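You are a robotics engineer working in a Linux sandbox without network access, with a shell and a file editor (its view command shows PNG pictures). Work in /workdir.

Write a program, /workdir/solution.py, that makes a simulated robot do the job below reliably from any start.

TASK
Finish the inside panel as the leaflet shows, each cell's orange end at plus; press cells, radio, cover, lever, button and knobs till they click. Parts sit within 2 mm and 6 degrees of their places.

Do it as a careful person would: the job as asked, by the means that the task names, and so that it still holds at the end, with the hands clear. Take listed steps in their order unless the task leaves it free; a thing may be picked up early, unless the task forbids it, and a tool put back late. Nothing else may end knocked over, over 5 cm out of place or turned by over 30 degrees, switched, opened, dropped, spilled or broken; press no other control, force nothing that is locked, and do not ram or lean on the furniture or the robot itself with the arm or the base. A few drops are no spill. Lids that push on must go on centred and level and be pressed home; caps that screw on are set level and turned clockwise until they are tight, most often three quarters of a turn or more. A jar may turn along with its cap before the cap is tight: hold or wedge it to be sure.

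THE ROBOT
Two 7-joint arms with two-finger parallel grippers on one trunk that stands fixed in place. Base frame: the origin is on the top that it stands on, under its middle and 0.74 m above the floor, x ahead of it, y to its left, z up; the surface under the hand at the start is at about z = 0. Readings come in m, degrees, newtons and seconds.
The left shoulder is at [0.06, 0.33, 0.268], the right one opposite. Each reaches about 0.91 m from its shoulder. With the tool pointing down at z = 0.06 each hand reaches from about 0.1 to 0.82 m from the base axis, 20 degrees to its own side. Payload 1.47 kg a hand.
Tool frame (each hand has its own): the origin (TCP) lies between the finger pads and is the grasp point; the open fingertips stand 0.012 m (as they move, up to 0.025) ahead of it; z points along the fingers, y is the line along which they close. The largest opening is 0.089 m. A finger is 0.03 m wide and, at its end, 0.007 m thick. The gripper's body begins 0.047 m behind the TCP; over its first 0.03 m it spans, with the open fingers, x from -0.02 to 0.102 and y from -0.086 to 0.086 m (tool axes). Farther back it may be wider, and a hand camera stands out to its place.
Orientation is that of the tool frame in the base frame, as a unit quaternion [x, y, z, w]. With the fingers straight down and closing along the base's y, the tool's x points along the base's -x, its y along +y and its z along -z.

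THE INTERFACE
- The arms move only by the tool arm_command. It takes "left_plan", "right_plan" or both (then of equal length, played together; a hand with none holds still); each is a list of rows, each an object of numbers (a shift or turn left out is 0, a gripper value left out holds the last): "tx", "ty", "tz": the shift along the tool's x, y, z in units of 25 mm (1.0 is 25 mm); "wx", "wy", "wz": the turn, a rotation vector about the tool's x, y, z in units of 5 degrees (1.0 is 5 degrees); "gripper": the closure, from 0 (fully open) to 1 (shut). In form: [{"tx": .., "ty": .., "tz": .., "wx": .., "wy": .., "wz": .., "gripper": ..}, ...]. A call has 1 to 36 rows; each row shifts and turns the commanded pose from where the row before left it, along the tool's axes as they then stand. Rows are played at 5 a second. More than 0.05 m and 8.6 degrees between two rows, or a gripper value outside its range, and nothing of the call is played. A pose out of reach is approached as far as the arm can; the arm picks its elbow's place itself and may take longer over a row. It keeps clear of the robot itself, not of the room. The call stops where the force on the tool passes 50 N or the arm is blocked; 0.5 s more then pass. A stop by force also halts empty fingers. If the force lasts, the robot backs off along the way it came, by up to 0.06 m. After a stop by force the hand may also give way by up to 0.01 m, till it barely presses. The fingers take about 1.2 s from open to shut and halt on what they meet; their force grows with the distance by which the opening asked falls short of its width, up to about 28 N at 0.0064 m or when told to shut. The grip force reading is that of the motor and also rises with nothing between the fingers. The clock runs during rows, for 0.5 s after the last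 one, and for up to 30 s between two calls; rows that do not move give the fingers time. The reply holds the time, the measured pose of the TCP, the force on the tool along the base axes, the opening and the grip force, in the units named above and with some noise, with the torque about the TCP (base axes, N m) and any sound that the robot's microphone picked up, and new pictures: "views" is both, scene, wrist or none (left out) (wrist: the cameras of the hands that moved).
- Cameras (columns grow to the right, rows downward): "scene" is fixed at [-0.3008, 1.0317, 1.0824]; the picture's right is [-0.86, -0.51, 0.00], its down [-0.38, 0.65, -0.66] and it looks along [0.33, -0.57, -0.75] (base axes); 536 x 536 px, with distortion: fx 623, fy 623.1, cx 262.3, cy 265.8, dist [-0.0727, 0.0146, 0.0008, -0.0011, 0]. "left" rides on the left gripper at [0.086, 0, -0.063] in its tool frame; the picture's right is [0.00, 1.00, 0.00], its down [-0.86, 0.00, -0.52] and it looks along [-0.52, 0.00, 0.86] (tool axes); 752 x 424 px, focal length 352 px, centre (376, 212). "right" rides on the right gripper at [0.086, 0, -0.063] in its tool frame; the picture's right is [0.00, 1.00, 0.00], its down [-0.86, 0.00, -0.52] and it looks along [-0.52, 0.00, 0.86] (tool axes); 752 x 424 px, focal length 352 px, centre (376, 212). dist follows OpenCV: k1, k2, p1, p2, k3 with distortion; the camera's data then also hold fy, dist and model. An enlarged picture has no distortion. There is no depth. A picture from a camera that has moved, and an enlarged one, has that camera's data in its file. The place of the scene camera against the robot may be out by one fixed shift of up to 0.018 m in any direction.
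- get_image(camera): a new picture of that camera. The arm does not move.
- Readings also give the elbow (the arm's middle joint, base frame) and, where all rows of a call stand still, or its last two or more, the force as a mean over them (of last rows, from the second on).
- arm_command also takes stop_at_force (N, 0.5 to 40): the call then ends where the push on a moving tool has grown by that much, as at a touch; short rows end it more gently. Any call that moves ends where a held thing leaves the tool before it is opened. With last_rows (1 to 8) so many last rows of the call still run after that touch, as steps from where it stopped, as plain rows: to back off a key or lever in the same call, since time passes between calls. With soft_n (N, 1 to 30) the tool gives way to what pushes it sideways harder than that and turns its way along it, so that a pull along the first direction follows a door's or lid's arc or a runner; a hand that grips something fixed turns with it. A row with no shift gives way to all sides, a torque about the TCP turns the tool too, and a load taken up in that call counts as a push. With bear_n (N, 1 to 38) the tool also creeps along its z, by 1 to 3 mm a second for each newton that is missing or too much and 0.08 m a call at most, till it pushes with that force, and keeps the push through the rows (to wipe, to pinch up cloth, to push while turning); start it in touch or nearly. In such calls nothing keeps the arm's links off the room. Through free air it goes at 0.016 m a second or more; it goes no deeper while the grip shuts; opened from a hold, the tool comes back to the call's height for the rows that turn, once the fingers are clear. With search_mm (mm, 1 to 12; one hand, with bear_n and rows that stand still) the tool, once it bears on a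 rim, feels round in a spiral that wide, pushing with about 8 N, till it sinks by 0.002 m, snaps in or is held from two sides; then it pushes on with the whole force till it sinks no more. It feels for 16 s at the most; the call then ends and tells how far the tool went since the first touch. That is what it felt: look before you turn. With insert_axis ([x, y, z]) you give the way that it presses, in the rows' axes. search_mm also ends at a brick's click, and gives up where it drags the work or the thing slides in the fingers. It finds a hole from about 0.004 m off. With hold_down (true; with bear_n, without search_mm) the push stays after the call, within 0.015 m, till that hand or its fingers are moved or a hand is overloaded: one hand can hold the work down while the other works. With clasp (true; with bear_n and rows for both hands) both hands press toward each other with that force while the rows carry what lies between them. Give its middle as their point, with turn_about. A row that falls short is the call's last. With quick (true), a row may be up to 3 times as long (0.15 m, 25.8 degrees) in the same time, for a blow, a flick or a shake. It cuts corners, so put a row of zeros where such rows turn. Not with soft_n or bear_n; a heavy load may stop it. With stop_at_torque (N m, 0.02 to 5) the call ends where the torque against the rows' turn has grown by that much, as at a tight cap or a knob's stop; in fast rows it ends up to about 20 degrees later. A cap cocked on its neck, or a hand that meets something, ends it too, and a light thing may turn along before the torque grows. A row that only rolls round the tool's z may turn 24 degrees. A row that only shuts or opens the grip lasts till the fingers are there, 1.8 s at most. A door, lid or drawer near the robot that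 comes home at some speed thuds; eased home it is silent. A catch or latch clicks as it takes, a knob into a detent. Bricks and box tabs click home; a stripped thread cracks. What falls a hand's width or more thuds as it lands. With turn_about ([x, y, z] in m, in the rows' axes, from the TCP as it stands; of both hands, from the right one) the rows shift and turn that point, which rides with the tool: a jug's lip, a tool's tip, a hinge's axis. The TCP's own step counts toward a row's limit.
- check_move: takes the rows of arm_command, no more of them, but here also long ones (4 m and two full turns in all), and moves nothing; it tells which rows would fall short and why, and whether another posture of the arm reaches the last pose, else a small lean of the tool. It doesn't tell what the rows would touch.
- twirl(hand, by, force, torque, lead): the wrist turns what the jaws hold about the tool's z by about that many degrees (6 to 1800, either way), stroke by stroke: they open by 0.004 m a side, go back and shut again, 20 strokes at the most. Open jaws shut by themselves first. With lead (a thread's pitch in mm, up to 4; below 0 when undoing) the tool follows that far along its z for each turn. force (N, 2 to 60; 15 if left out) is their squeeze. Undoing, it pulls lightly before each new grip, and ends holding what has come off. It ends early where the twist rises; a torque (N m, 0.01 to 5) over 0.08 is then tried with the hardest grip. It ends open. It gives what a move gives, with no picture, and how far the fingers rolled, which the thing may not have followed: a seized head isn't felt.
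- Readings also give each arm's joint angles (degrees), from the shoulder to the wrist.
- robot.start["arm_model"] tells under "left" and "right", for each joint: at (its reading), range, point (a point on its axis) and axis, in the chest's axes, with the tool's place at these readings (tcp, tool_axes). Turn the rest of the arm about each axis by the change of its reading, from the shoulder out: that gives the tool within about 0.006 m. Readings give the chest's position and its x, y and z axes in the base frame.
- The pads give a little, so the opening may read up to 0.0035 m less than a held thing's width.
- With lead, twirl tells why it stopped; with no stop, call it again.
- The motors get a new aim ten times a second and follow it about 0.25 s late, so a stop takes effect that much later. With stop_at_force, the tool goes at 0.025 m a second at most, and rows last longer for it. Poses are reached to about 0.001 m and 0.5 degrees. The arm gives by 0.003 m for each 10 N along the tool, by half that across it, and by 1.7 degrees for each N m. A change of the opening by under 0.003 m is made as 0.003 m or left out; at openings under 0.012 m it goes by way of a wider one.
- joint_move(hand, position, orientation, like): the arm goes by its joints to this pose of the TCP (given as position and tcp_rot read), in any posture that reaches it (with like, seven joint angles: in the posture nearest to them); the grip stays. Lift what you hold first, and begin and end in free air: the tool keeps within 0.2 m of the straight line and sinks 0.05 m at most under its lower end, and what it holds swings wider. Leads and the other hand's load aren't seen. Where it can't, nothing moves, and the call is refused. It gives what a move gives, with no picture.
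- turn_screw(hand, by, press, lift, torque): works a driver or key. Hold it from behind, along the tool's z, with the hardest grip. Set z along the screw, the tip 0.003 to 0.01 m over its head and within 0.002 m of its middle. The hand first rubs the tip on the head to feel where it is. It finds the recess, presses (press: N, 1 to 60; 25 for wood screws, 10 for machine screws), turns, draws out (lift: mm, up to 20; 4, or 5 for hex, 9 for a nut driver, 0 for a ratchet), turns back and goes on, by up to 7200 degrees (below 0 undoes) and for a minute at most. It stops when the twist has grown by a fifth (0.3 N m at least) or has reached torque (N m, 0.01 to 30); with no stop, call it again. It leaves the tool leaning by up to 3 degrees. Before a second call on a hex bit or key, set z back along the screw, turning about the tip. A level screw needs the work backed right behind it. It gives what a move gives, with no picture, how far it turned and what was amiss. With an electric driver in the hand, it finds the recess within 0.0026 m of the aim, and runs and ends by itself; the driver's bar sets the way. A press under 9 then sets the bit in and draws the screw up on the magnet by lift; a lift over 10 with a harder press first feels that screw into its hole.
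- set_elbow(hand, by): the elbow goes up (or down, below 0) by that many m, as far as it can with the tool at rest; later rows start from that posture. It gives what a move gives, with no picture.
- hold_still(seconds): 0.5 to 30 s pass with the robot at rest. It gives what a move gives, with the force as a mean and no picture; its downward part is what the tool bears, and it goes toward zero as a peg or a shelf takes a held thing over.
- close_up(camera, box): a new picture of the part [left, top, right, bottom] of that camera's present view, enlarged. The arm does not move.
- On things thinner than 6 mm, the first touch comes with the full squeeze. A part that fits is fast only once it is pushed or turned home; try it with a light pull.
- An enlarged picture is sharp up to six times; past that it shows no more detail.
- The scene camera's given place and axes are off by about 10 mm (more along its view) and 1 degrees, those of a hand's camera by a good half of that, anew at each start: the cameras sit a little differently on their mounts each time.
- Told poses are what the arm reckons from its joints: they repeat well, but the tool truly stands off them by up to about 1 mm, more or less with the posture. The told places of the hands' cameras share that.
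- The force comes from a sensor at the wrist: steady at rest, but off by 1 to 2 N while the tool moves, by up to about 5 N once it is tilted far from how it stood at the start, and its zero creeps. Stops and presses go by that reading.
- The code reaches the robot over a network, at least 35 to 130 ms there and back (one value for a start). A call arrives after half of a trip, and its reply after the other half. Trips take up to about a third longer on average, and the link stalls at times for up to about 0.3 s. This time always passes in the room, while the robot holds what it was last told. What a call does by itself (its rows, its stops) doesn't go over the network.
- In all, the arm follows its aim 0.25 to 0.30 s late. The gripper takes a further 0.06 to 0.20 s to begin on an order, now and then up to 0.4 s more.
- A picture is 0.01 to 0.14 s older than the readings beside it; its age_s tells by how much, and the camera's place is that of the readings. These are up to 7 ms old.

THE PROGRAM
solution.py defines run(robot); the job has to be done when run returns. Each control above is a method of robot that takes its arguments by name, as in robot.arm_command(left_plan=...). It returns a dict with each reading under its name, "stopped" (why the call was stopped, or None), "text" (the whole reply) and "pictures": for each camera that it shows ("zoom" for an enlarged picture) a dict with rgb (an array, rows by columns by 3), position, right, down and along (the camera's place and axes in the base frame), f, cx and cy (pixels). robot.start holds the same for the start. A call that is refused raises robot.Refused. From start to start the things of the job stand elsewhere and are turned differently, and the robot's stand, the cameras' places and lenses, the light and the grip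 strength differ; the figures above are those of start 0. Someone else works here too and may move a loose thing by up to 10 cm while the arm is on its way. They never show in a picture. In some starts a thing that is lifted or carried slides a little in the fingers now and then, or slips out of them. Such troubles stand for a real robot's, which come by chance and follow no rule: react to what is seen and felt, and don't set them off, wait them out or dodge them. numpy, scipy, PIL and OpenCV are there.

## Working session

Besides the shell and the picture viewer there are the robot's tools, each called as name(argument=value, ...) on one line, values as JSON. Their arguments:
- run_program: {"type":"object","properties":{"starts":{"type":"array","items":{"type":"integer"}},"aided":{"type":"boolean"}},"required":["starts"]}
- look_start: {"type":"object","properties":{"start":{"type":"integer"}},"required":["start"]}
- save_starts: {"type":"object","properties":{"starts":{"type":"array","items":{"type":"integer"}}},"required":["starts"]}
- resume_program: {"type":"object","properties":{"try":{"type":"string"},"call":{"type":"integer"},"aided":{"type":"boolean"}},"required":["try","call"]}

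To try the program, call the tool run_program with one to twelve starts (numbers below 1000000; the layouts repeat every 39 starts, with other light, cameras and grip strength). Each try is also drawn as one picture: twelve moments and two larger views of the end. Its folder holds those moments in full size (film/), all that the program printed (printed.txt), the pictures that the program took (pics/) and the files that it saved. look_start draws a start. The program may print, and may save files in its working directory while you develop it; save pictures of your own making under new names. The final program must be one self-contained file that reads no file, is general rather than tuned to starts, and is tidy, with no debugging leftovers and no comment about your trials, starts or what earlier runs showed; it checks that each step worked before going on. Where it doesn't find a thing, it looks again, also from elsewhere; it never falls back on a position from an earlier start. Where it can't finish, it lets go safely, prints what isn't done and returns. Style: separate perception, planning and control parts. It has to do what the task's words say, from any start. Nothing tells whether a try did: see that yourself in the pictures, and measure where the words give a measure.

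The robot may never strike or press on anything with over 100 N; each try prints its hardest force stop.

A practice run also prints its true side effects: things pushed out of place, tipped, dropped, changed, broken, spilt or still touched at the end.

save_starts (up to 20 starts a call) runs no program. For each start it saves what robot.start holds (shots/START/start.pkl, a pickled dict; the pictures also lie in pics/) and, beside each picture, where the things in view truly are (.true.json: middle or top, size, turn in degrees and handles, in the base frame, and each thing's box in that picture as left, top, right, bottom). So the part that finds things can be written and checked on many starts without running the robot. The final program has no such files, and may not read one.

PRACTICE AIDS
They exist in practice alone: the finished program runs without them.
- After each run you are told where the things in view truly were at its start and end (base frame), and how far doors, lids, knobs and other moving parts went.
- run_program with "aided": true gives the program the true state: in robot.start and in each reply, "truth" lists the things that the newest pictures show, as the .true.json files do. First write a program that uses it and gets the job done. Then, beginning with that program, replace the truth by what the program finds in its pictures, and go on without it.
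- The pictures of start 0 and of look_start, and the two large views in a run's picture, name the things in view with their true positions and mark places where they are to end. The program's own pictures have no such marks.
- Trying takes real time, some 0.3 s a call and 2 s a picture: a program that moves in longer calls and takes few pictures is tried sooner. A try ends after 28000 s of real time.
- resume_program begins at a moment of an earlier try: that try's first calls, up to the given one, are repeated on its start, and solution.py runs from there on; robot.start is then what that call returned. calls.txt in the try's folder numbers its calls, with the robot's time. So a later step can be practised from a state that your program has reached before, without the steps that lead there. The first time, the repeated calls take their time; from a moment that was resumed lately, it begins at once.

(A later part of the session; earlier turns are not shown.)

View /workdir/dev/m1.png

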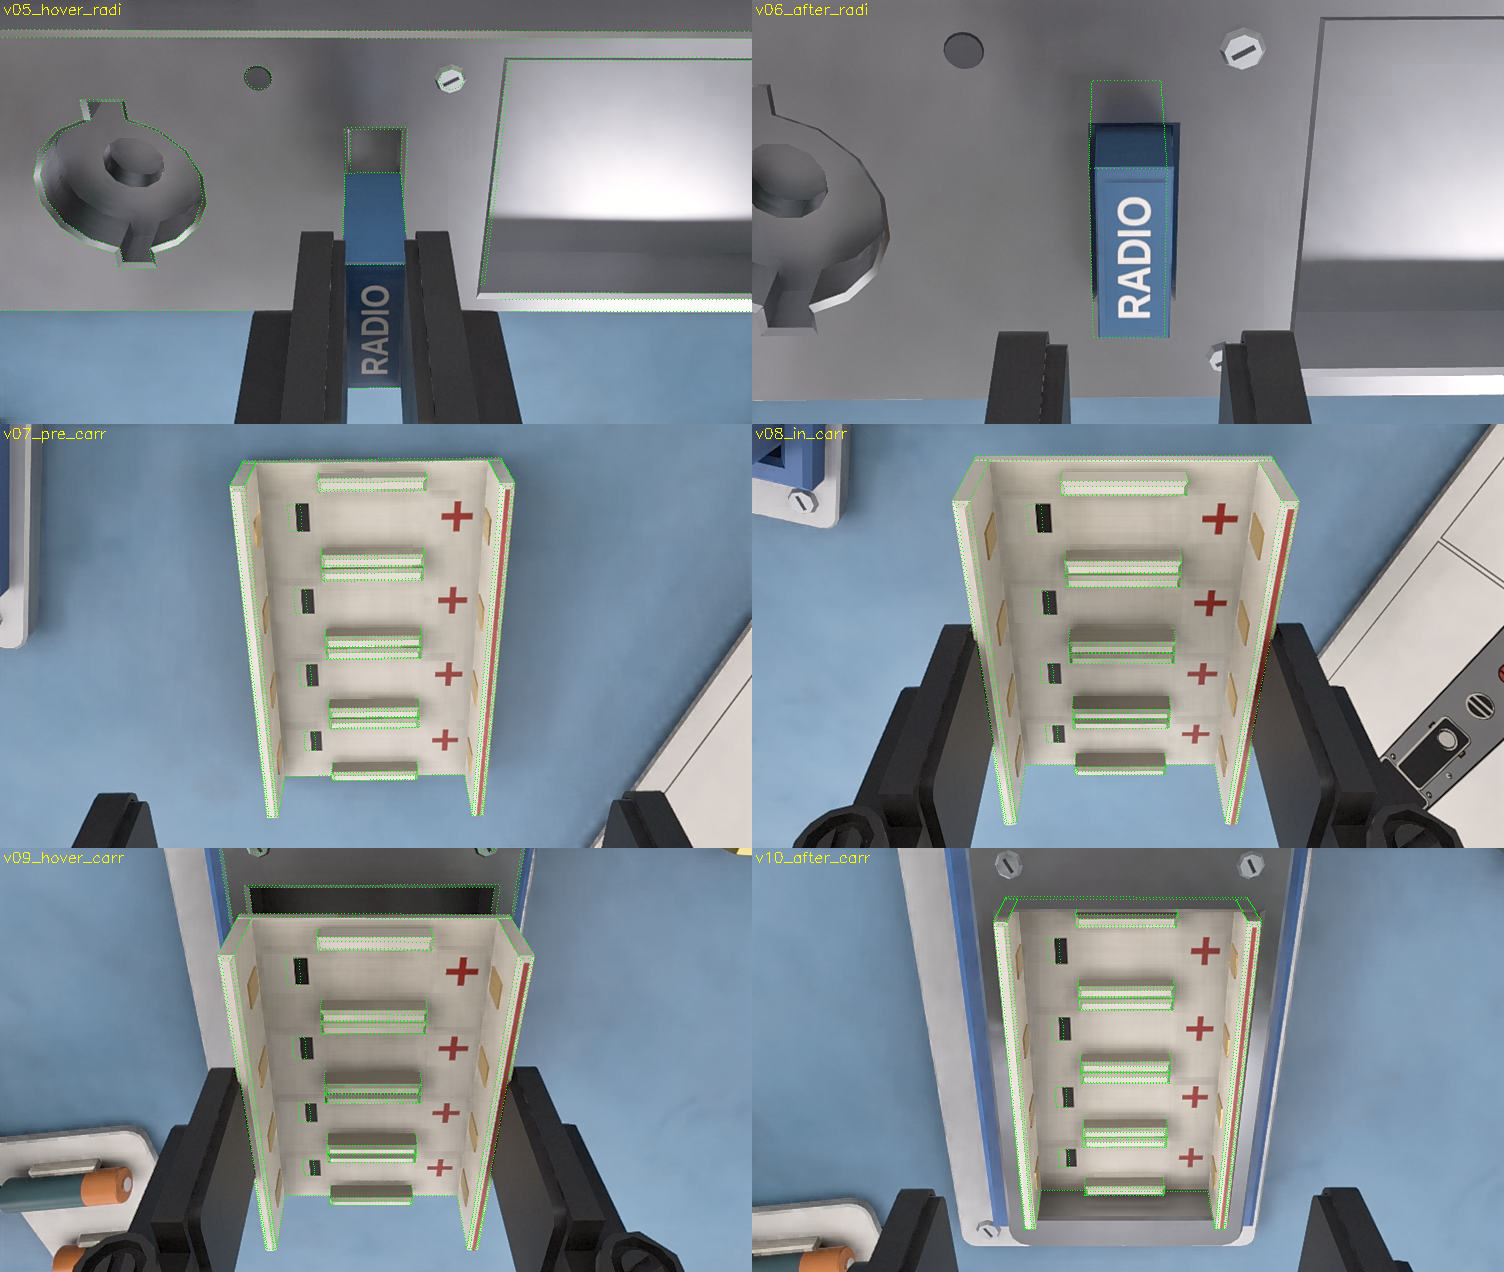

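```bash
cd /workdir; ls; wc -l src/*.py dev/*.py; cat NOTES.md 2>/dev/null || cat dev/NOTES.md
```

```text
NOTES.md
__pycache__
dev
pics
runs
shots
solution.py
src
start0
   189 src/a_geometry.py
    57 src/b1_hand.py
   146 src/b2_parts.py
   105 src/b3_arm.py
    37 src/b4_world.py
   146 src/c1_fit.py
    65 src/d1_grips.py
   174 src/d2_room.py
   210 src/d3_moves.py
    86 src/e1_rig.py
    42 dev/ba.py
    76 dev/base.py
    13 dev/e1.py
    30 dev/e2.py
    23 dev/e3.py
    17 dev/e4.py
    24 dev/e5.py
    20 dev/e6.py
    39 dev/kin.py
    25 dev/layouts.py
    14 dev/leafrect.py
    19 dev/lib.py
    13 dev/mont.py
    14 dev/ortho.py
    83 dev/param.py
    33 dev/rect.py
    28 dev/t_arm.py
    14 dev/t_fing.py
    14 dev/t_plan.py
    28 dev/truth.py
    85 dev/x0.py
     9 dev/x1.py
    17 dev/x2.py
  1895 total
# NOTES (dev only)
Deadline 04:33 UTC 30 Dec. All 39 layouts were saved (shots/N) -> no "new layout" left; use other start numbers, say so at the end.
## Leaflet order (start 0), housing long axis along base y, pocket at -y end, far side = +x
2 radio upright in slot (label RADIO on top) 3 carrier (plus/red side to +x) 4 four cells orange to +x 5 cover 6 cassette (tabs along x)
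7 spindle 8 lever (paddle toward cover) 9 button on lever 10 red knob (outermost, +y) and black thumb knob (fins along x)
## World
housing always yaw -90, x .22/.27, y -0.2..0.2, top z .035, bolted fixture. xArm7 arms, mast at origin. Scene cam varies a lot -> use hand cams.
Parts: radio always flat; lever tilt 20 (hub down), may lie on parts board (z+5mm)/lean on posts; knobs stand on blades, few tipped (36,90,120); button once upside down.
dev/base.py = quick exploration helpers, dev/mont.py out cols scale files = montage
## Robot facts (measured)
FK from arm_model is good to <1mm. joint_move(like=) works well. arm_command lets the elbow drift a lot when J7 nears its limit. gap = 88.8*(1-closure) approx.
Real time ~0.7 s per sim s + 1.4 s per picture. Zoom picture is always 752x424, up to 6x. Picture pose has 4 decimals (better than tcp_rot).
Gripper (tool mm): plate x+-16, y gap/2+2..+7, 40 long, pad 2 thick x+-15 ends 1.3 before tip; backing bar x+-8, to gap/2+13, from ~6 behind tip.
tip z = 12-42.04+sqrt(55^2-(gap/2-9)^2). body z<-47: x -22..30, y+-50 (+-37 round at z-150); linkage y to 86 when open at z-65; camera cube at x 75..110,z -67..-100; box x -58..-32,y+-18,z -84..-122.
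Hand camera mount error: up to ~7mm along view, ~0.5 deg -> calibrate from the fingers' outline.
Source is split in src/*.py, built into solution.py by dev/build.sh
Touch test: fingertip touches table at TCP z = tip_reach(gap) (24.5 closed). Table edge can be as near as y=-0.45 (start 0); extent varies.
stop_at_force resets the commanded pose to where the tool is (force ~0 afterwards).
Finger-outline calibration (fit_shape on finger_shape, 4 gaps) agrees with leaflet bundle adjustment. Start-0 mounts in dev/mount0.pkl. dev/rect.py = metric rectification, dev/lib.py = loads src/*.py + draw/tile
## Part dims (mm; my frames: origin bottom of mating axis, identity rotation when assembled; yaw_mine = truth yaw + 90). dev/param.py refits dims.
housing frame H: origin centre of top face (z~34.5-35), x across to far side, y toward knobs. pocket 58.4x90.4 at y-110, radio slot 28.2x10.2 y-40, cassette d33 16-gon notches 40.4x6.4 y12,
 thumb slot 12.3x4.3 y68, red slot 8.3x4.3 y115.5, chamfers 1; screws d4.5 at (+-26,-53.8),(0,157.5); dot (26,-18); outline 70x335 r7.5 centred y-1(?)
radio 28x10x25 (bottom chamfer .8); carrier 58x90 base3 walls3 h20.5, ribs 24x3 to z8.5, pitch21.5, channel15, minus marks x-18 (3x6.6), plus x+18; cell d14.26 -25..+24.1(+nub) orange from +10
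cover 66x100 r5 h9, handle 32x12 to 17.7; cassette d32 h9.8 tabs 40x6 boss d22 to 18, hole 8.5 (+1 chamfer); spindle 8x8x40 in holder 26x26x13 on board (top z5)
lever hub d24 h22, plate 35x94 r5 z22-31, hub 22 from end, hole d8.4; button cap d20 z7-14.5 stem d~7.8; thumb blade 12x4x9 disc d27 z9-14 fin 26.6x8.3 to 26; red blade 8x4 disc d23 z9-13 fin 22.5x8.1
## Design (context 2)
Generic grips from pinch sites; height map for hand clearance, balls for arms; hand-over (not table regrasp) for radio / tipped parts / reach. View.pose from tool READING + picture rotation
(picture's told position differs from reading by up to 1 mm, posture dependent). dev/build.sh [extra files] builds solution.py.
```

```bash
cd /workdir; cat src/a_geometry.py src/b1_hand.py
```

```text
"""Assembles the inside panel as its leaflet shows.

Lengths are in millimetres and angles in degrees; poses are 4 x 4 matrices.
The parts of this file: geometry, models, perception, planning, control and the job.
"""
import functools
import itertools
from dataclasses import dataclass, field, replace

import cv2
import numpy as np
from scipy import ndimage
from scipy.sparse.csgraph import dijkstra
from scipy.spatial import ConvexHull
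from scipy.spatial.transform import Rotation


# ======================================================================================
# Geometry
# ======================================================================================

X, Y, Z = np.eye(3)


def pose(position=(0, 0, 0), rotation=np.eye(3)):
    T = np.eye(4)
    T[:3, :3], T[:3, 3] = rotation, position
    return T


def shift(x=0.0, y=0.0, z=0.0):
    return pose((x, y, z))


def turn(axis, angle):
    return pose(rotation=Rotation.from_rotvec(np.asarray(axis) * angle, degrees=True).as_matrix())


def twist(six):
    """The pose for a shift and a rotation vector."""
    return pose(six[:3], Rotation.from_rotvec(six[3:], degrees=True).as_matrix())


def untwist(T):
    return np.r_[T[:3, 3], Rotation.from_matrix(T[:3, :3]).as_rotvec(degrees=True)]


inverse = np.linalg.inv


def carry(T, points):
    """The points as one pose moves them, or as each of several poses does."""
    points = np.asarray(points, float)
    moved = points @ np.swapaxes(T[..., :3, :3], -1, -2)
    return moved + (T[..., :3, 3] if points.ndim == 1 else T[..., None, :3, 3])


def norm(v):
    return np.linalg.norm(v, axis=-1)


def unit(v):
    return v / np.maximum(norm(v), 1e-12)[..., None]


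def apart(A, B):
    """Distance and angle between two poses."""
    six = untwist(inverse(A) @ B)
    return norm(six[:3]), norm(six[3:])


def tilt_of(direction):
    """Angle between a direction and straight up."""
    return np.degrees(np.arccos(np.clip(direction[..., 2], -1, 1)))


def rectangle(x, y, corner=0.0):
    """Outline of a rectangle about the origin, its corners rounded by the given radius."""
    if not corner:
        return np.array([[x, y], [-x, y], [-x, -y], [x, -y]]) / 2
    angles = np.radians([90 * k + a for k in range(4) for a in (0, 30, 60, 90)])
    centres = np.repeat(rectangle(x - 2 * corner, y - 2 * corner), 4, axis=0)
    return centres + corner * np.c_[np.cos(angles), np.sin(angles)]


def circle(diameter, sides=24):
    angles = np.arange(sides) * 2 * np.pi / sides
    return diameter / 2 * np.c_[np.cos(angles), np.sin(angles)]


def at_height(outline, z):
    return np.c_[outline, np.full(len(outline), float(z))]


def loft(*layers):
    """Corners of the convex solid through the given (outline, height) layers."""
    return np.concatenate([at_height(outline, z) for outline, z in layers])


def slab(x, y, low, high, corner=0.0, top=0.0, bottom=0.0, at=(0, 0)):
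    """A rectangular solid; top and bottom are the chamfers of its two ends."""
    def outline(inset):
        return rectangle(x - 2 * inset, y - 2 * inset, corner and max(corner - inset, 0.3)) + at
    return loft((outline(bottom), low), (outline(0), low + bottom), (outline(0), high - top), (outline(top), high))


def disc(diameter, low, high, top=0.0, bottom=0.0, sides=24):
    insets = (bottom, low), (0, low + bottom), (0, high - top), (top, high)
    return loft(*[(circle(diameter - 2 * inset, sides), z) for inset, z in insets])


def block(xs, ys, zs):
    return np.array(np.meshgrid(xs, ys, zs), float).reshape(3, -1).T


def lattice(low, high, pitch):
    """Points that fill a box, its faces included."""
    return block(*[np.linspace(a, b, int(np.ceil((b - a) / pitch)) + 1) for a, b in zip(low, high)])


class Solid:
    """A convex solid with its faces and edges."""

    def __init__(self, corners):
        hull = ConvexHull(corners)
        self.corners = corners[hull.vertices]
        self.planes = np.unique(hull.equations.round(5), axis=0)
        self.edges = []
        for face, neighbours in enumerate(hull.neighbors):
            for k, other in enumerate(neighbours):
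                one, two = hull.equations[face, :3], hull.equations[other, :3]
                if other > face and one @ two < 0.9995:
                    self.edges.append((*corners[np.delete(hull.simplices[face], k)], one, two))

    def hides(self, points, eye, skin=0.08):
        """Whether the solid stands between each point and the eye."""
        height = points @ self.planes[:, :3].T + self.planes[:, 3] + skin
        rate = (eye - points) @ self.planes[:, :3].T
        crossing = -height / np.where(np.abs(rate) < 1e-9, 1e-9, rate)
        enter = np.where(rate <= -1e-9, crossing, 0).max(axis=1)
        leave = np.where(rate > -1e-9, crossing, 1).min(axis=1)
        return enter < leave

    def distance(self, points):
        """A lower bound of the distance to the points, negative inside."""
        return (points @ self.planes[:, :3].T + self.planes[:, 3]).max(axis=-1)

    def roof(self, T, places):
        """Height of the solid's top over each place (x, y) when it stands at T; nothing where it isn't."""
        planes = self.planes @ inverse(T)
        slope = np.where(np.abs(planes[:, 2]) < 1e-4, 1e-4, planes[:, 2])
        level = -(places @ planes[:, :2].T + planes[:, 3]) / slope
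        top, bottom = level[..., slope > 0].min(axis=-1), level[..., slope < 0].max(axis=-1)
        return np.where(top >= bottom, top, 0.0)


class Shape:
    """Convex solids and outlines drawn on them, sampled into the edge points that a camera can see."""

    def __init__(self, solids, marks=(), spacing=1.0):
        self.solids = [Solid(corners) for corners in solids]
        self.corners = np.concatenate([solid.corners for solid in self.solids])
        self.low, self.high = self.corners.min(axis=0), self.corners.max(axis=0)
        self.middle = (self.low + self.high) / 2
        self.radius = norm(self.corners - self.middle).max()
        edges = [(*edge, 0.0) for solid in self.solids for edge in solid.edges]
        for loop, facing in marks:
            edges += [(a, b, facing, facing, 1.5) for a, b in zip(loop, np.roll(loop, -1, axis=0))]
        rows = []
        for a, b, one, two, lift in edges:
            count = int(norm(b - a) / spacing + 0.6)
            rows += [np.r_[a + (b - a) * (k + 0.5) / count, unit(b - a), one, two, lift] for k in range(count)]
        rows = np.array(rows)
        self.points, self.tangents, self.one, self.two, self.lift = np.split(rows, [3, 6, 9, 12], axis=1)
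        self.crease = ((self.one * self.two).sum(axis=1) < 0.8) | (self.lift[:, 0] > 0)

    def hides(self, points, eye, skin=0.08):
        return np.any([solid.hides(points, eye, skin) for solid in self.solids], axis=0)

    def distance(self, points):
        return np.min([solid.distance(points) for solid in self.solids], axis=0)

    def seen_from(self, eye):
        """Indices of the edge points in sight, and which of them lie on the rim of their solid."""
        sight = unit(eye - self.points)
        one, two = (self.one * sight).sum(axis=1) > 0, (self.two * sight).sum(axis=1) > 0
        index = np.flatnonzero(np.where(self.crease, one | two, one ^ two))
        index = index[~self.hides(self.points[index] + self.lift[index] * self.one[index], eye)]
        return index, (one ^ two)[index]
# ======================================================================================
# Models: the hand
# ======================================================================================

FULL_GAP = 88.8
CAMERA = pose((86.2, 0, -62.9), Rotation.from_euler('zy', (90, -31.05), degrees=True).as_matrix())
FOCAL, PICTURE = 351.5, np.array([752, 424])
DOWN = turn(Y, 180)


def tip_reach(gap):
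    """How far the fingertips stand ahead of the TCP; the linkage swings them on a circle."""
    return np.sqrt(55.0 ** 2 - (gap / 2 - 9.0) ** 2) - 30.0


@functools.cache
def finger_shape(gap, ends_only=False):
    """Both fingers in the tool frame."""
    tip, solids = tip_reach(gap), []
    for side in (1, -1):
        for plate in (slab(32, 40, 2, 7, corner=4), slab(30, 38, 0, 2, corner=3)):
            solids.append(np.c_[plate[:, 0], side * (gap / 2 + plate[:, 2]), tip - 20 + plate[:, 1]])
        if not ends_only:
            solids.append(block((-8, 8), side * (gap / 2 + np.array([7, 13.5])), (tip - 50, tip - 7)))
            solids.append(block((-14, 14), side * (gap / 2 + np.array([2, 18])), (tip - 70, tip - 40)))
    return Shape(solids, spacing=0.7)


def hand_boxes(gap, opened):
    """Boxes (low, high) that hold the hand while it opens from one gap to another: the fingers, then the rest."""
    inner, outer, tip = gap / 2, opened / 2, max(tip_reach(gap), tip_reach(opened))
    fingers = np.array([[(-16, inner, tip - 42), (16, outer + 7, tip - 1.2)],
                        [(-13.5, inner, tip - 3), (13.5, outer + 7, tip)],
                        [(-8, inner + 7, tip - 42), (8, outer + 13.5, tip - 6.5)]])
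    links = np.array([[(-16, inner, -50), (16, outer + 20, tip - 40)], [(-10, 20, -92), (10, outer + 42, -44)]])
    body = np.array([[(-24, -50, -85), (26, 50, -47)], [(-38, -50, -160), (38, 50, -85)],
                     [(-58, -18, -122), (-38, 18, -84)], [(38, -8, -130), (80, 8, -85)],
                     [(73, -16, -102), (112, 16, -62)]])
    return [np.concatenate([boxes, np.sort(boxes * [1, -1, 1], axis=1), *more])
            for boxes, more in ((fingers, []), (links, [body]))]


@functools.cache
def hand_skin(gap, opened):
    """Points on the faces of the hand's boxes: those of the fingers, and those of the rest."""
    skins = []
    for boxes, pitch in zip(hand_boxes(gap, opened), (3.0, 12.0)):
        points = [(lattice(low, high, pitch), low, high) for low, high in boxes]
        skins.append(np.concatenate([p[((p == low) | (p == high)).any(axis=1)] for p, low, high in points]))
    return skins


def box_distance(boxes, points):
    """Distance from the nearest of the points (..., n, 3) to the nearest box."""
    points = points[..., None, :]
    outside = np.maximum(np.maximum(boxes[:, 0] - points, points - boxes[:, 1]), 0)
    return np.sqrt((outside ** 2).sum(axis=-1).min(axis=(-1, -2)))
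```

```bash
cd /workdir; cat src/b2_parts.py src/b3_arm.py src/b4_world.py
```

```text
# ======================================================================================
# Models: the parts, the housing and the furniture
#
# A part's frame has its origin at the foot of the axis along which it goes in, and is parallel to the
# housing's frame once the part is home. That lies in the middle of the housing's top, y toward the knobs.
# ======================================================================================

@dataclass
class Pinch:
    """Two opposite faces that the pads can take: a frame between them with its y across, and their half sizes."""
    frame: np.ndarray
    width: float
    half: tuple
    cost: float = 0.0


def pinch(across, at, width, half, cost=0.0):
    lie = {'x': turn(Z, 90), 'y': np.eye(4), 'z': turn(X, 90)}[across]
    return [Pinch(shift(*at) @ lie, width, half, cost)]


def round_pinches(diameter, low, high, cost=0.0, lie=np.eye(4)):
    return [Pinch(lie @ shift(z=(low + high) / 2) @ turn(Z, angle), diameter, (0, (high - low) / 2), cost)
            for angle in range(0, 180, 15)]


@dataclass(eq=False)
class Kind:
    name: str
    shape: Shape
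    pinches: list
    order: int                  # in how many positions about its axis it looks the same
    seats: list                 # where it ends in the housing's frame
    lead: float                 # how far above its seat it first meets its socket
    loose: float = 0.0          # how far above its seat the fingers may let it go
    clicks: bool = True
    axis: np.ndarray = field(default_factory=lambda: Z)

    @property
    def turns(self):
        return np.array([turn(self.axis, 360 * k / self.order) for k in range(self.order)])

    def filling(self):
        points = lattice(self.shape.low + 0.3, self.shape.high - 0.3, max(1.2, self.shape.radius / 22))
        return points[self.shape.distance(points) < 0]


def mark(outline, z, at=(0, 0)):
    return at_height(outline + at, z), Z


def carrier_shape():
    solids = [slab(58, 90, 0, 3, bottom=0.8)] + [slab(3, 90, 2.8, 20.5, top=0.6, at=(x, 0)) for x in (27.5, -27.5)]
    solids += [slab(24, 3, 2.8, 8.5, top=0.7, at=(0, y + side)) for y in CELL_ROWS for side in (9, -9)]
    return Shape(solids, [mark(rectangle(3, 6.6), 3.3, (-18, y)) for y in CELL_ROWS], spacing=0.8)


def knob_kind(name, blade, diameter, shoulder, y):
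    shape = Shape([slab(blade, 4, 0, 9.5, bottom=0.6), disc(diameter, 9, shoulder, top=1, bottom=0.8),
                   slab(diameter - 0.4, 8.2, shoulder - 0.5, 26, corner=2.2, top=1)], spacing=0.5)
    fin = (0, 0, (shoulder + 25) / 2), (25 - shoulder) / 2
    pinches = (pinch('y', fin[0], 8.2, (diameter / 2 - 2.5, fin[1]))
               + pinch('x', fin[0], diameter - 0.4, (2, fin[1]), cost=3)
               + pinch('y', (0, 0, 5), 4, (blade / 2, 4), cost=2) + pinch('x', (0, 0, 5), blade, (2, 4), cost=2)
               + round_pinches(diameter, 9.8, shoulder - 1, cost=2))
    return Kind(name, shape, pinches, 2, [shift(0, y, -9)], lead=9, loose=2)


CELL_ROWS = (32.25, 10.75, -10.75, -32.25)
POCKET, HUB = -110.0, 12.0
LYING = turn(Y, 90)

RADIO = Kind(
    'radio', Shape([slab(28, 10, 0, 25, bottom=0.8)], spacing=0.5),
    pinch('y', (0, 0, 13), 10, (14, 12)) + pinch('x', (0, 0, 13), 28, (5, 12), cost=0.5)
    + pinch('z', (0, 0, 12.5), 25, (13, 4.2), cost=1),
    2, [shift(0, -40, -14)], lead=14)
CARRIER = Kind(
    'carrier', carrier_shape(),
    pinch('x', (0, 0, 10.5), 58, (45, 9.5))
    + pinch('x', (27.5, 0, 14), 3, (45, 6), cost=3) + pinch('x', (-27.5, 0, 14), 3, (45, 6), cost=3),
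    1, [shift(0, POCKET, -15)], lead=15, loose=2, clicks=False)
CELL = Kind(
    'cell', Shape([carry(LYING, solid) for solid in (disc(14.26, -25, 10, bottom=0.7), disc(14.26, 10, 24.1, top=0.7),
                                                     disc(5, 21, 25, sides=12))], spacing=0.6),
    round_pinches(14.26, -24, 23, lie=LYING),
    24, [shift(0, POCKET + y, -4.9) for y in CELL_ROWS], lead=17, loose=5, axis=X)
COVER = Kind(
    'cover', Shape([slab(66, 100, 0, 9, corner=5, top=1), slab(32, 12, 8.5, 17.7, corner=2, top=0.8)], spacing=0.8),
    pinch('y', (0, 0, 13), 12, (14, 4)) + pinch('x', (0, 0, 13), 32, (4, 4), cost=1)
    + pinch('x', (0, 0, 4), 66, (45, 4), cost=1),
    2, [shift(0, POCKET, 0)], lead=6)
CASSETTE = Kind(
    'cassette', Shape([disc(32, 0, 9.9, top=0.2, bottom=0.5), slab(40, 6, 0, 9.9), disc(22, 9.5, 18, top=1)],
                      [mark(rectangle(10.35, 10.35), 18), mark(rectangle(8.5, 8.5), 17)], spacing=0.5),
    round_pinches(22, 10, 17) + round_pinches(32, 0.5, 9.7, cost=1),
    2, [shift(0, HUB, -10)], lead=10, clicks=False)
SPINDLE = Kind(
    'spindle', Shape([slab(8, 8, 0, 40, top=0.8, bottom=0.8)], spacing=0.5),
    pinch('x', (0, 0, 20), 8, (4, 19)) + pinch('y', (0, 0, 20), 8, (4, 19)),
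    4, [shift(0, HUB, -18)], lead=26, clicks=False)
LEVER = Kind(
    'lever', Shape([disc(24, 0, 22.5, bottom=0.8), slab(35, 94, 22, 31, corner=5, top=1, bottom=1, at=(0, -25))],
                   [mark(circle(10.4, 12), 31), mark(circle(8.4, 12), 30)], spacing=0.7),
    pinch('x', (0, 0, 26.5), 35, (17, 3.5)) + pinch('x', (0, -42, 26.5), 35, (25, 3.5), cost=0.5)
    + pinch('z', (0, -44, 26.5), 9, (16.5, 27), cost=1) + round_pinches(24, 1, 22, cost=2),
    1, [shift(0, HUB, 8)], lead=14)
BUTTON = Kind(
    'button', Shape([disc(7.8, 0, 7.5, bottom=0.6, sides=16), disc(20, 7, 14.5, top=1.5, bottom=0.6)], spacing=0.5),
    round_pinches(20, 7.6, 13) + round_pinches(7.8, 0.6, 7, cost=1) + pinch('z', (0, 0, 7.25), 14.5, (2.4, 2.4), cost=2),
    24, [shift(0, HUB, 32)], lead=7)
RED_KNOB = knob_kind('privacy knob', 8, 23, 13, 115.5)
BLACK_KNOB = knob_kind('thumb knob', 12, 27, 14, 68)

STEPS = (RADIO, CARRIER, CELL, COVER, CASSETTE, SPINDLE, LEVER, BUTTON, RED_KNOB, BLACK_KNOB)


def housing_shape():
    marks = [mark(circle(4.5, 12), 0.5, at) for at in ((26, -53.8), (-26, -53.8), (0, 157.5))]
    marks.append(mark(circle(5, 12), 0, (26, -18)))
    for wider, z in ((2, 0), (0, -1)):
        for across, along, y in ((58.4, 90.4, POCKET), (28.2, 10.2, -40), (12.3, 4.3, 68), (8.3, 4.3, 115.5)):
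            marks.append(mark(rectangle(across + wider, along + wider), z, (0, y)))
        half = circle(32.9 + wider, 32)[1:16:2]
        notch = np.array([40.4 + wider, 6.4 + wider]) / 2
        half[[0, -1], 1] = notch[1]
        half = np.r_[[notch], half, [notch * [-1, 1]]]
        marks.append(mark(np.r_[half, -half], z, (0, HUB)))
    return Shape([slab(70, 335, -26, 0, corner=7.5, top=1, at=(0, -1))], marks, spacing=0.8)


HOUSING = housing_shape()
HOUSING_TOP = 34.7
FIXTURE = Shape([block((-59, 47), (-192, 192), (-35, -22)), block((-42, 42), (-175, 175), (-26, -10))], spacing=4)
PARTS_BOARD = Shape([slab(140, 220, 0, 5, corner=6), slab(26, 26, 5, 18, at=(-35, 75)),
                     slab(22, 18, 5, 15, at=(-35, 15)), slab(22, 18, 5, 15, at=(-35, -45)),
                     slab(7.6, 7.6, 5, 20, at=(35, 73)), slab(20, 9, 5, 27, at=(35, 5)),
                     disc(16, 5, 13, sides=12) + (35, -88, 0)], spacing=2)
CELL_BOARD = Shape([slab(70, 190, 0, 5, corner=5)] + [slab(28, 3, 5, 10, at=(0, 48 * k + side))
                                                      for k in (-1.5, -0.5, 0.5, 1.5) for side in (9, -9)], spacing=2)
BOARD_TOP = 5.0
EASEL = Shape([np.r_[block((-97, 97), (-210, 210), (0, 12)), block((40, 97), (-210, 210), (265,))]], spacing=5)
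MAST = Shape([disc(112, 0, 60) + (-8, 0, 0), block((-140, 75), (-40, 40), (60, 102)),
              loft((circle(44, 8) + (-5, 0), 100), (circle(44, 8) + (-200, 0), 1000))], spacing=20)
ARM_FOOT = Shape([disc(130, 0, 12), disc(96, 0, 200), block((-95, -40), (-30, 30), (0, 55))], spacing=20)
# ======================================================================================
# Models: the arms
# ======================================================================================

FOLDED = np.array([0, 0, 0, 180, 0, 0, 0.0])

# Chains of balls (x, y, z, radius) round each link of the folded arm, measured from its foot.
LINK_CHAINS = [
    [[(0, 0, 20, 48), (0, 0, 140, 48)], [(-50, 0, 35, 30), (-70, 0, 35, 28)]],
    [[(0, 0, 170, 48), (0, 0, 268, 50), (0, 45, 268, 48)]],
    [[(0, 70, 268, 50), (0, 70, 385, 50), (0, 0, 385, 48)]],
    [[(0, 0, 420, 44), (0, 0, 480, 44), (52, 25, 561, 46), (52, -20, 561, 44)]],
    [[(52, -62, 561, 46), (130, -62, 525, 44), (130, -62, 425, 44), (130, 0, 425, 44)]],
    [[(130, 0, 385, 41), (130, 0, 218, 41)]],
    [[(130, 58, 218, 42), (206, 10, 210, 42), (206, 0, 150, 42)]],
]
# The same for the hand, in the tool frame.
HAND_CHAINS = [
    [(0, 0, -140, 42), (2, 0, -85, 40)], [(2, -35, -72, 32), (2, 35, -72, 32)], [(-42, 0, -103, 28)],
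    [(45, 0, -112, 22), (92, 0, -82, 29)],
]


def ball_chain(stations, pitch=24.0):
    stations = np.array(stations, float)
    runs = [np.linspace(a, b, int(norm(b[:3] - a[:3]) / pitch) + 2)[1:] for a, b in zip(stations, stations[1:])]
    return np.concatenate([stations[:1], *runs])


def hand_balls(gap):
    """Balls (x, y, z, radius) that cover the hand, in the tool frame."""
    out, tip = gap / 2, tip_reach(gap)
    fingers = [(x, side * (out + y), z, radius) for side in (1, -1) for x, y, z, radius in (
        (8, 4, tip - 8, 12), (-8, 4, tip - 8, 12), (0, 6, tip - 26, 19), (0, 12, tip - 48, 21), (0, 22, -62, 24))]
    return np.concatenate([ball_chain(chain) for chain in HAND_CHAINS] + [fingers])


class Arm:
    """Forward and inverse kinematics for many postures at once."""

    def __init__(self, model, chest):
        self.limits = np.array(model['range'], float)
        self.zero = np.array(model['at'], float)
        self.points = carry(chest, np.array(model['point']) * 1000)
        self.axes = unit(np.array(model['axis']) @ chest[:3, :3].T)
        axes = Rotation.from_matrix(np.array(model['tool_axes']).T).as_matrix()
        self.tool_at_zero = chest @ pose(np.array(model['tcp']) * 1000, axes)
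        self.foot = self.points[0] * [1, 1, 0]
        self.sense = np.sign(self.axes[0, 2])
        unfold = [inverse(link) @ shift(*self.foot) for link in self.links(FOLDED[None])[0]]
        chains = [(k, ball_chain(chain)) for k, link in enumerate(LINK_CHAINS) for chain in link]
        self.link_of = np.concatenate([[k] * len(balls) for k, balls in chains])
        self.centres = np.concatenate([carry(unfold[k], balls[:, :3]) for k, balls in chains])
        self.radii = np.concatenate([balls[:, 3] for _, balls in chains])

    def links(self, postures):
        """How each link (the foot first) has moved from the reference posture: (n, 8, 4, 4)."""
        angles = np.radians(postures - self.zero)
        links = np.tile(np.eye(4), (len(postures), 8, 1, 1))
        for k, (axis, point) in enumerate(zip(self.axes, self.points)):
            cross = np.cross(np.eye(3), axis)
            sin, cos = np.sin(angles[:, k, None, None]), np.cos(angles[:, k, None, None])
            joint = links[:, k + 1]
            joint[:, :3, :3] += sin * cross + (1 - cos) * (cross @ cross)
            joint[:, :3, 3] = point - joint[:, :3, :3] @ point
            links[:, k + 1] = links[:, k] @ joint
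        return links

    def tool(self, postures):
        return (self.links(np.atleast_2d(postures))[:, 7] @ self.tool_at_zero).reshape(*np.shape(postures)[:-1], 4, 4)

    def balls(self, postures, on_tool):
        """Centres (n, m, 3), radii and link numbers of the balls round the arm and of those on its tool."""
        links = self.links(postures)
        link_of = np.r_[self.link_of, np.full(len(on_tool), 7)]
        centres = np.r_[self.centres, carry(self.tool_at_zero, on_tool[:, :3])]
        moved = links[:, link_of]
        centres = np.einsum('nmij,mj->nmi', moved[..., :3, :3], centres) + moved[..., :3, 3]
        return centres, np.r_[self.radii, on_tool[:, 3]], link_of

    def solve(self, targets, seeds, rounds=30, relax=0.3):
        """Postures near the seeds for the tool poses, relaxed toward an upright elbow, and whether they reach."""
        q = np.array(seeds, float)
        for count in range(rounds + 1):
            links = self.links(q)
            tools = links[:, 7] @ self.tool_at_zero
            spin = Rotation.from_matrix(targets[..., :3, :3] @ tools[:, :3, :3].transpose(0, 2, 1)).as_rotvec()
            error = np.c_[(targets[..., :3, 3] - tools[:, :3, 3]) / 300, spin]
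            if count == rounds:
                return q, (norm(error) < 0.004) & (self.slack(q) > 3)
            axes = np.einsum('nkij,kj->nki', links[:, :7, :3, :3], self.axes)
            points = np.einsum('nkij,kj->nki', links[:, :7, :3, :3], self.points) + links[:, :7, :3, 3]
            columns = np.concatenate([np.cross(axes, tools[:, None, :3, 3] - points) / 300, axes], axis=2)
            rows = columns.transpose(0, 2, 1)
            wish = 3 * (np.clip(q, self.limits[:, 0] + 20, self.limits[:, 1] - 20) - q) - q * [0, 0, 1, 0, 0, 0, 0]
            wish = np.radians(wish) * relax * (count < rounds - 5)
            effort = np.linalg.solve(rows @ columns + 0.002 * np.eye(6), error[..., None] - rows @ wish[..., None])
            step = np.degrees(wish + (columns @ effort)[..., 0])
            q += step * np.minimum(1, 25 / np.maximum(np.abs(step).max(axis=1, keepdims=True), 1e-9))
            q[:, ::2] = (q[:, ::2] + 180) % 360 - 180
            q[:, 1::2] = np.clip(q[:, 1::2], *self.limits[1::2].T)

    def slack(self, postures):
        """Angle left to the nearest joint limit."""
        return np.minimum(postures - self.limits[:, 0], self.limits[:, 1] - postures).min(axis=-1)
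# ======================================================================================
# Models: what is known of the table
# ======================================================================================

@dataclass(eq=False)
class Thing:
    shape: Shape
    pose: np.ndarray
    kind: Kind = None
    home: bool = False

    @property
    def middle(self):
        return carry(self.pose, self.shape.middle)


@dataclass(eq=False)
class Load:
    """A part in the fingers, with its pose in the tool's frame."""
    kind: Kind
    in_tool: np.ndarray
    width: float


class World:
    def __init__(self, start):
        chest = pose(np.array(start['chest position']) * 1000, np.array(start['chest axes']).T)
        self.arms = {hand: Arm(start['arm_model'][hand], chest) for hand in ('left', 'right')}
        self.things = [Thing(MAST, np.eye(4))] + [Thing(ARM_FOOT, shift(*arm.foot)) for arm in self.arms.values()]
        self.housing = None
        self.postures, self.gaps, self.loads = {}, {}, {hand: None for hand in self.arms}

    def besides(self, *things):
        return [thing for thing in self.things if thing not in things]

    def loose(self, kind):
        return [thing for thing in self.things if thing.kind is kind and not thing.home]
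```

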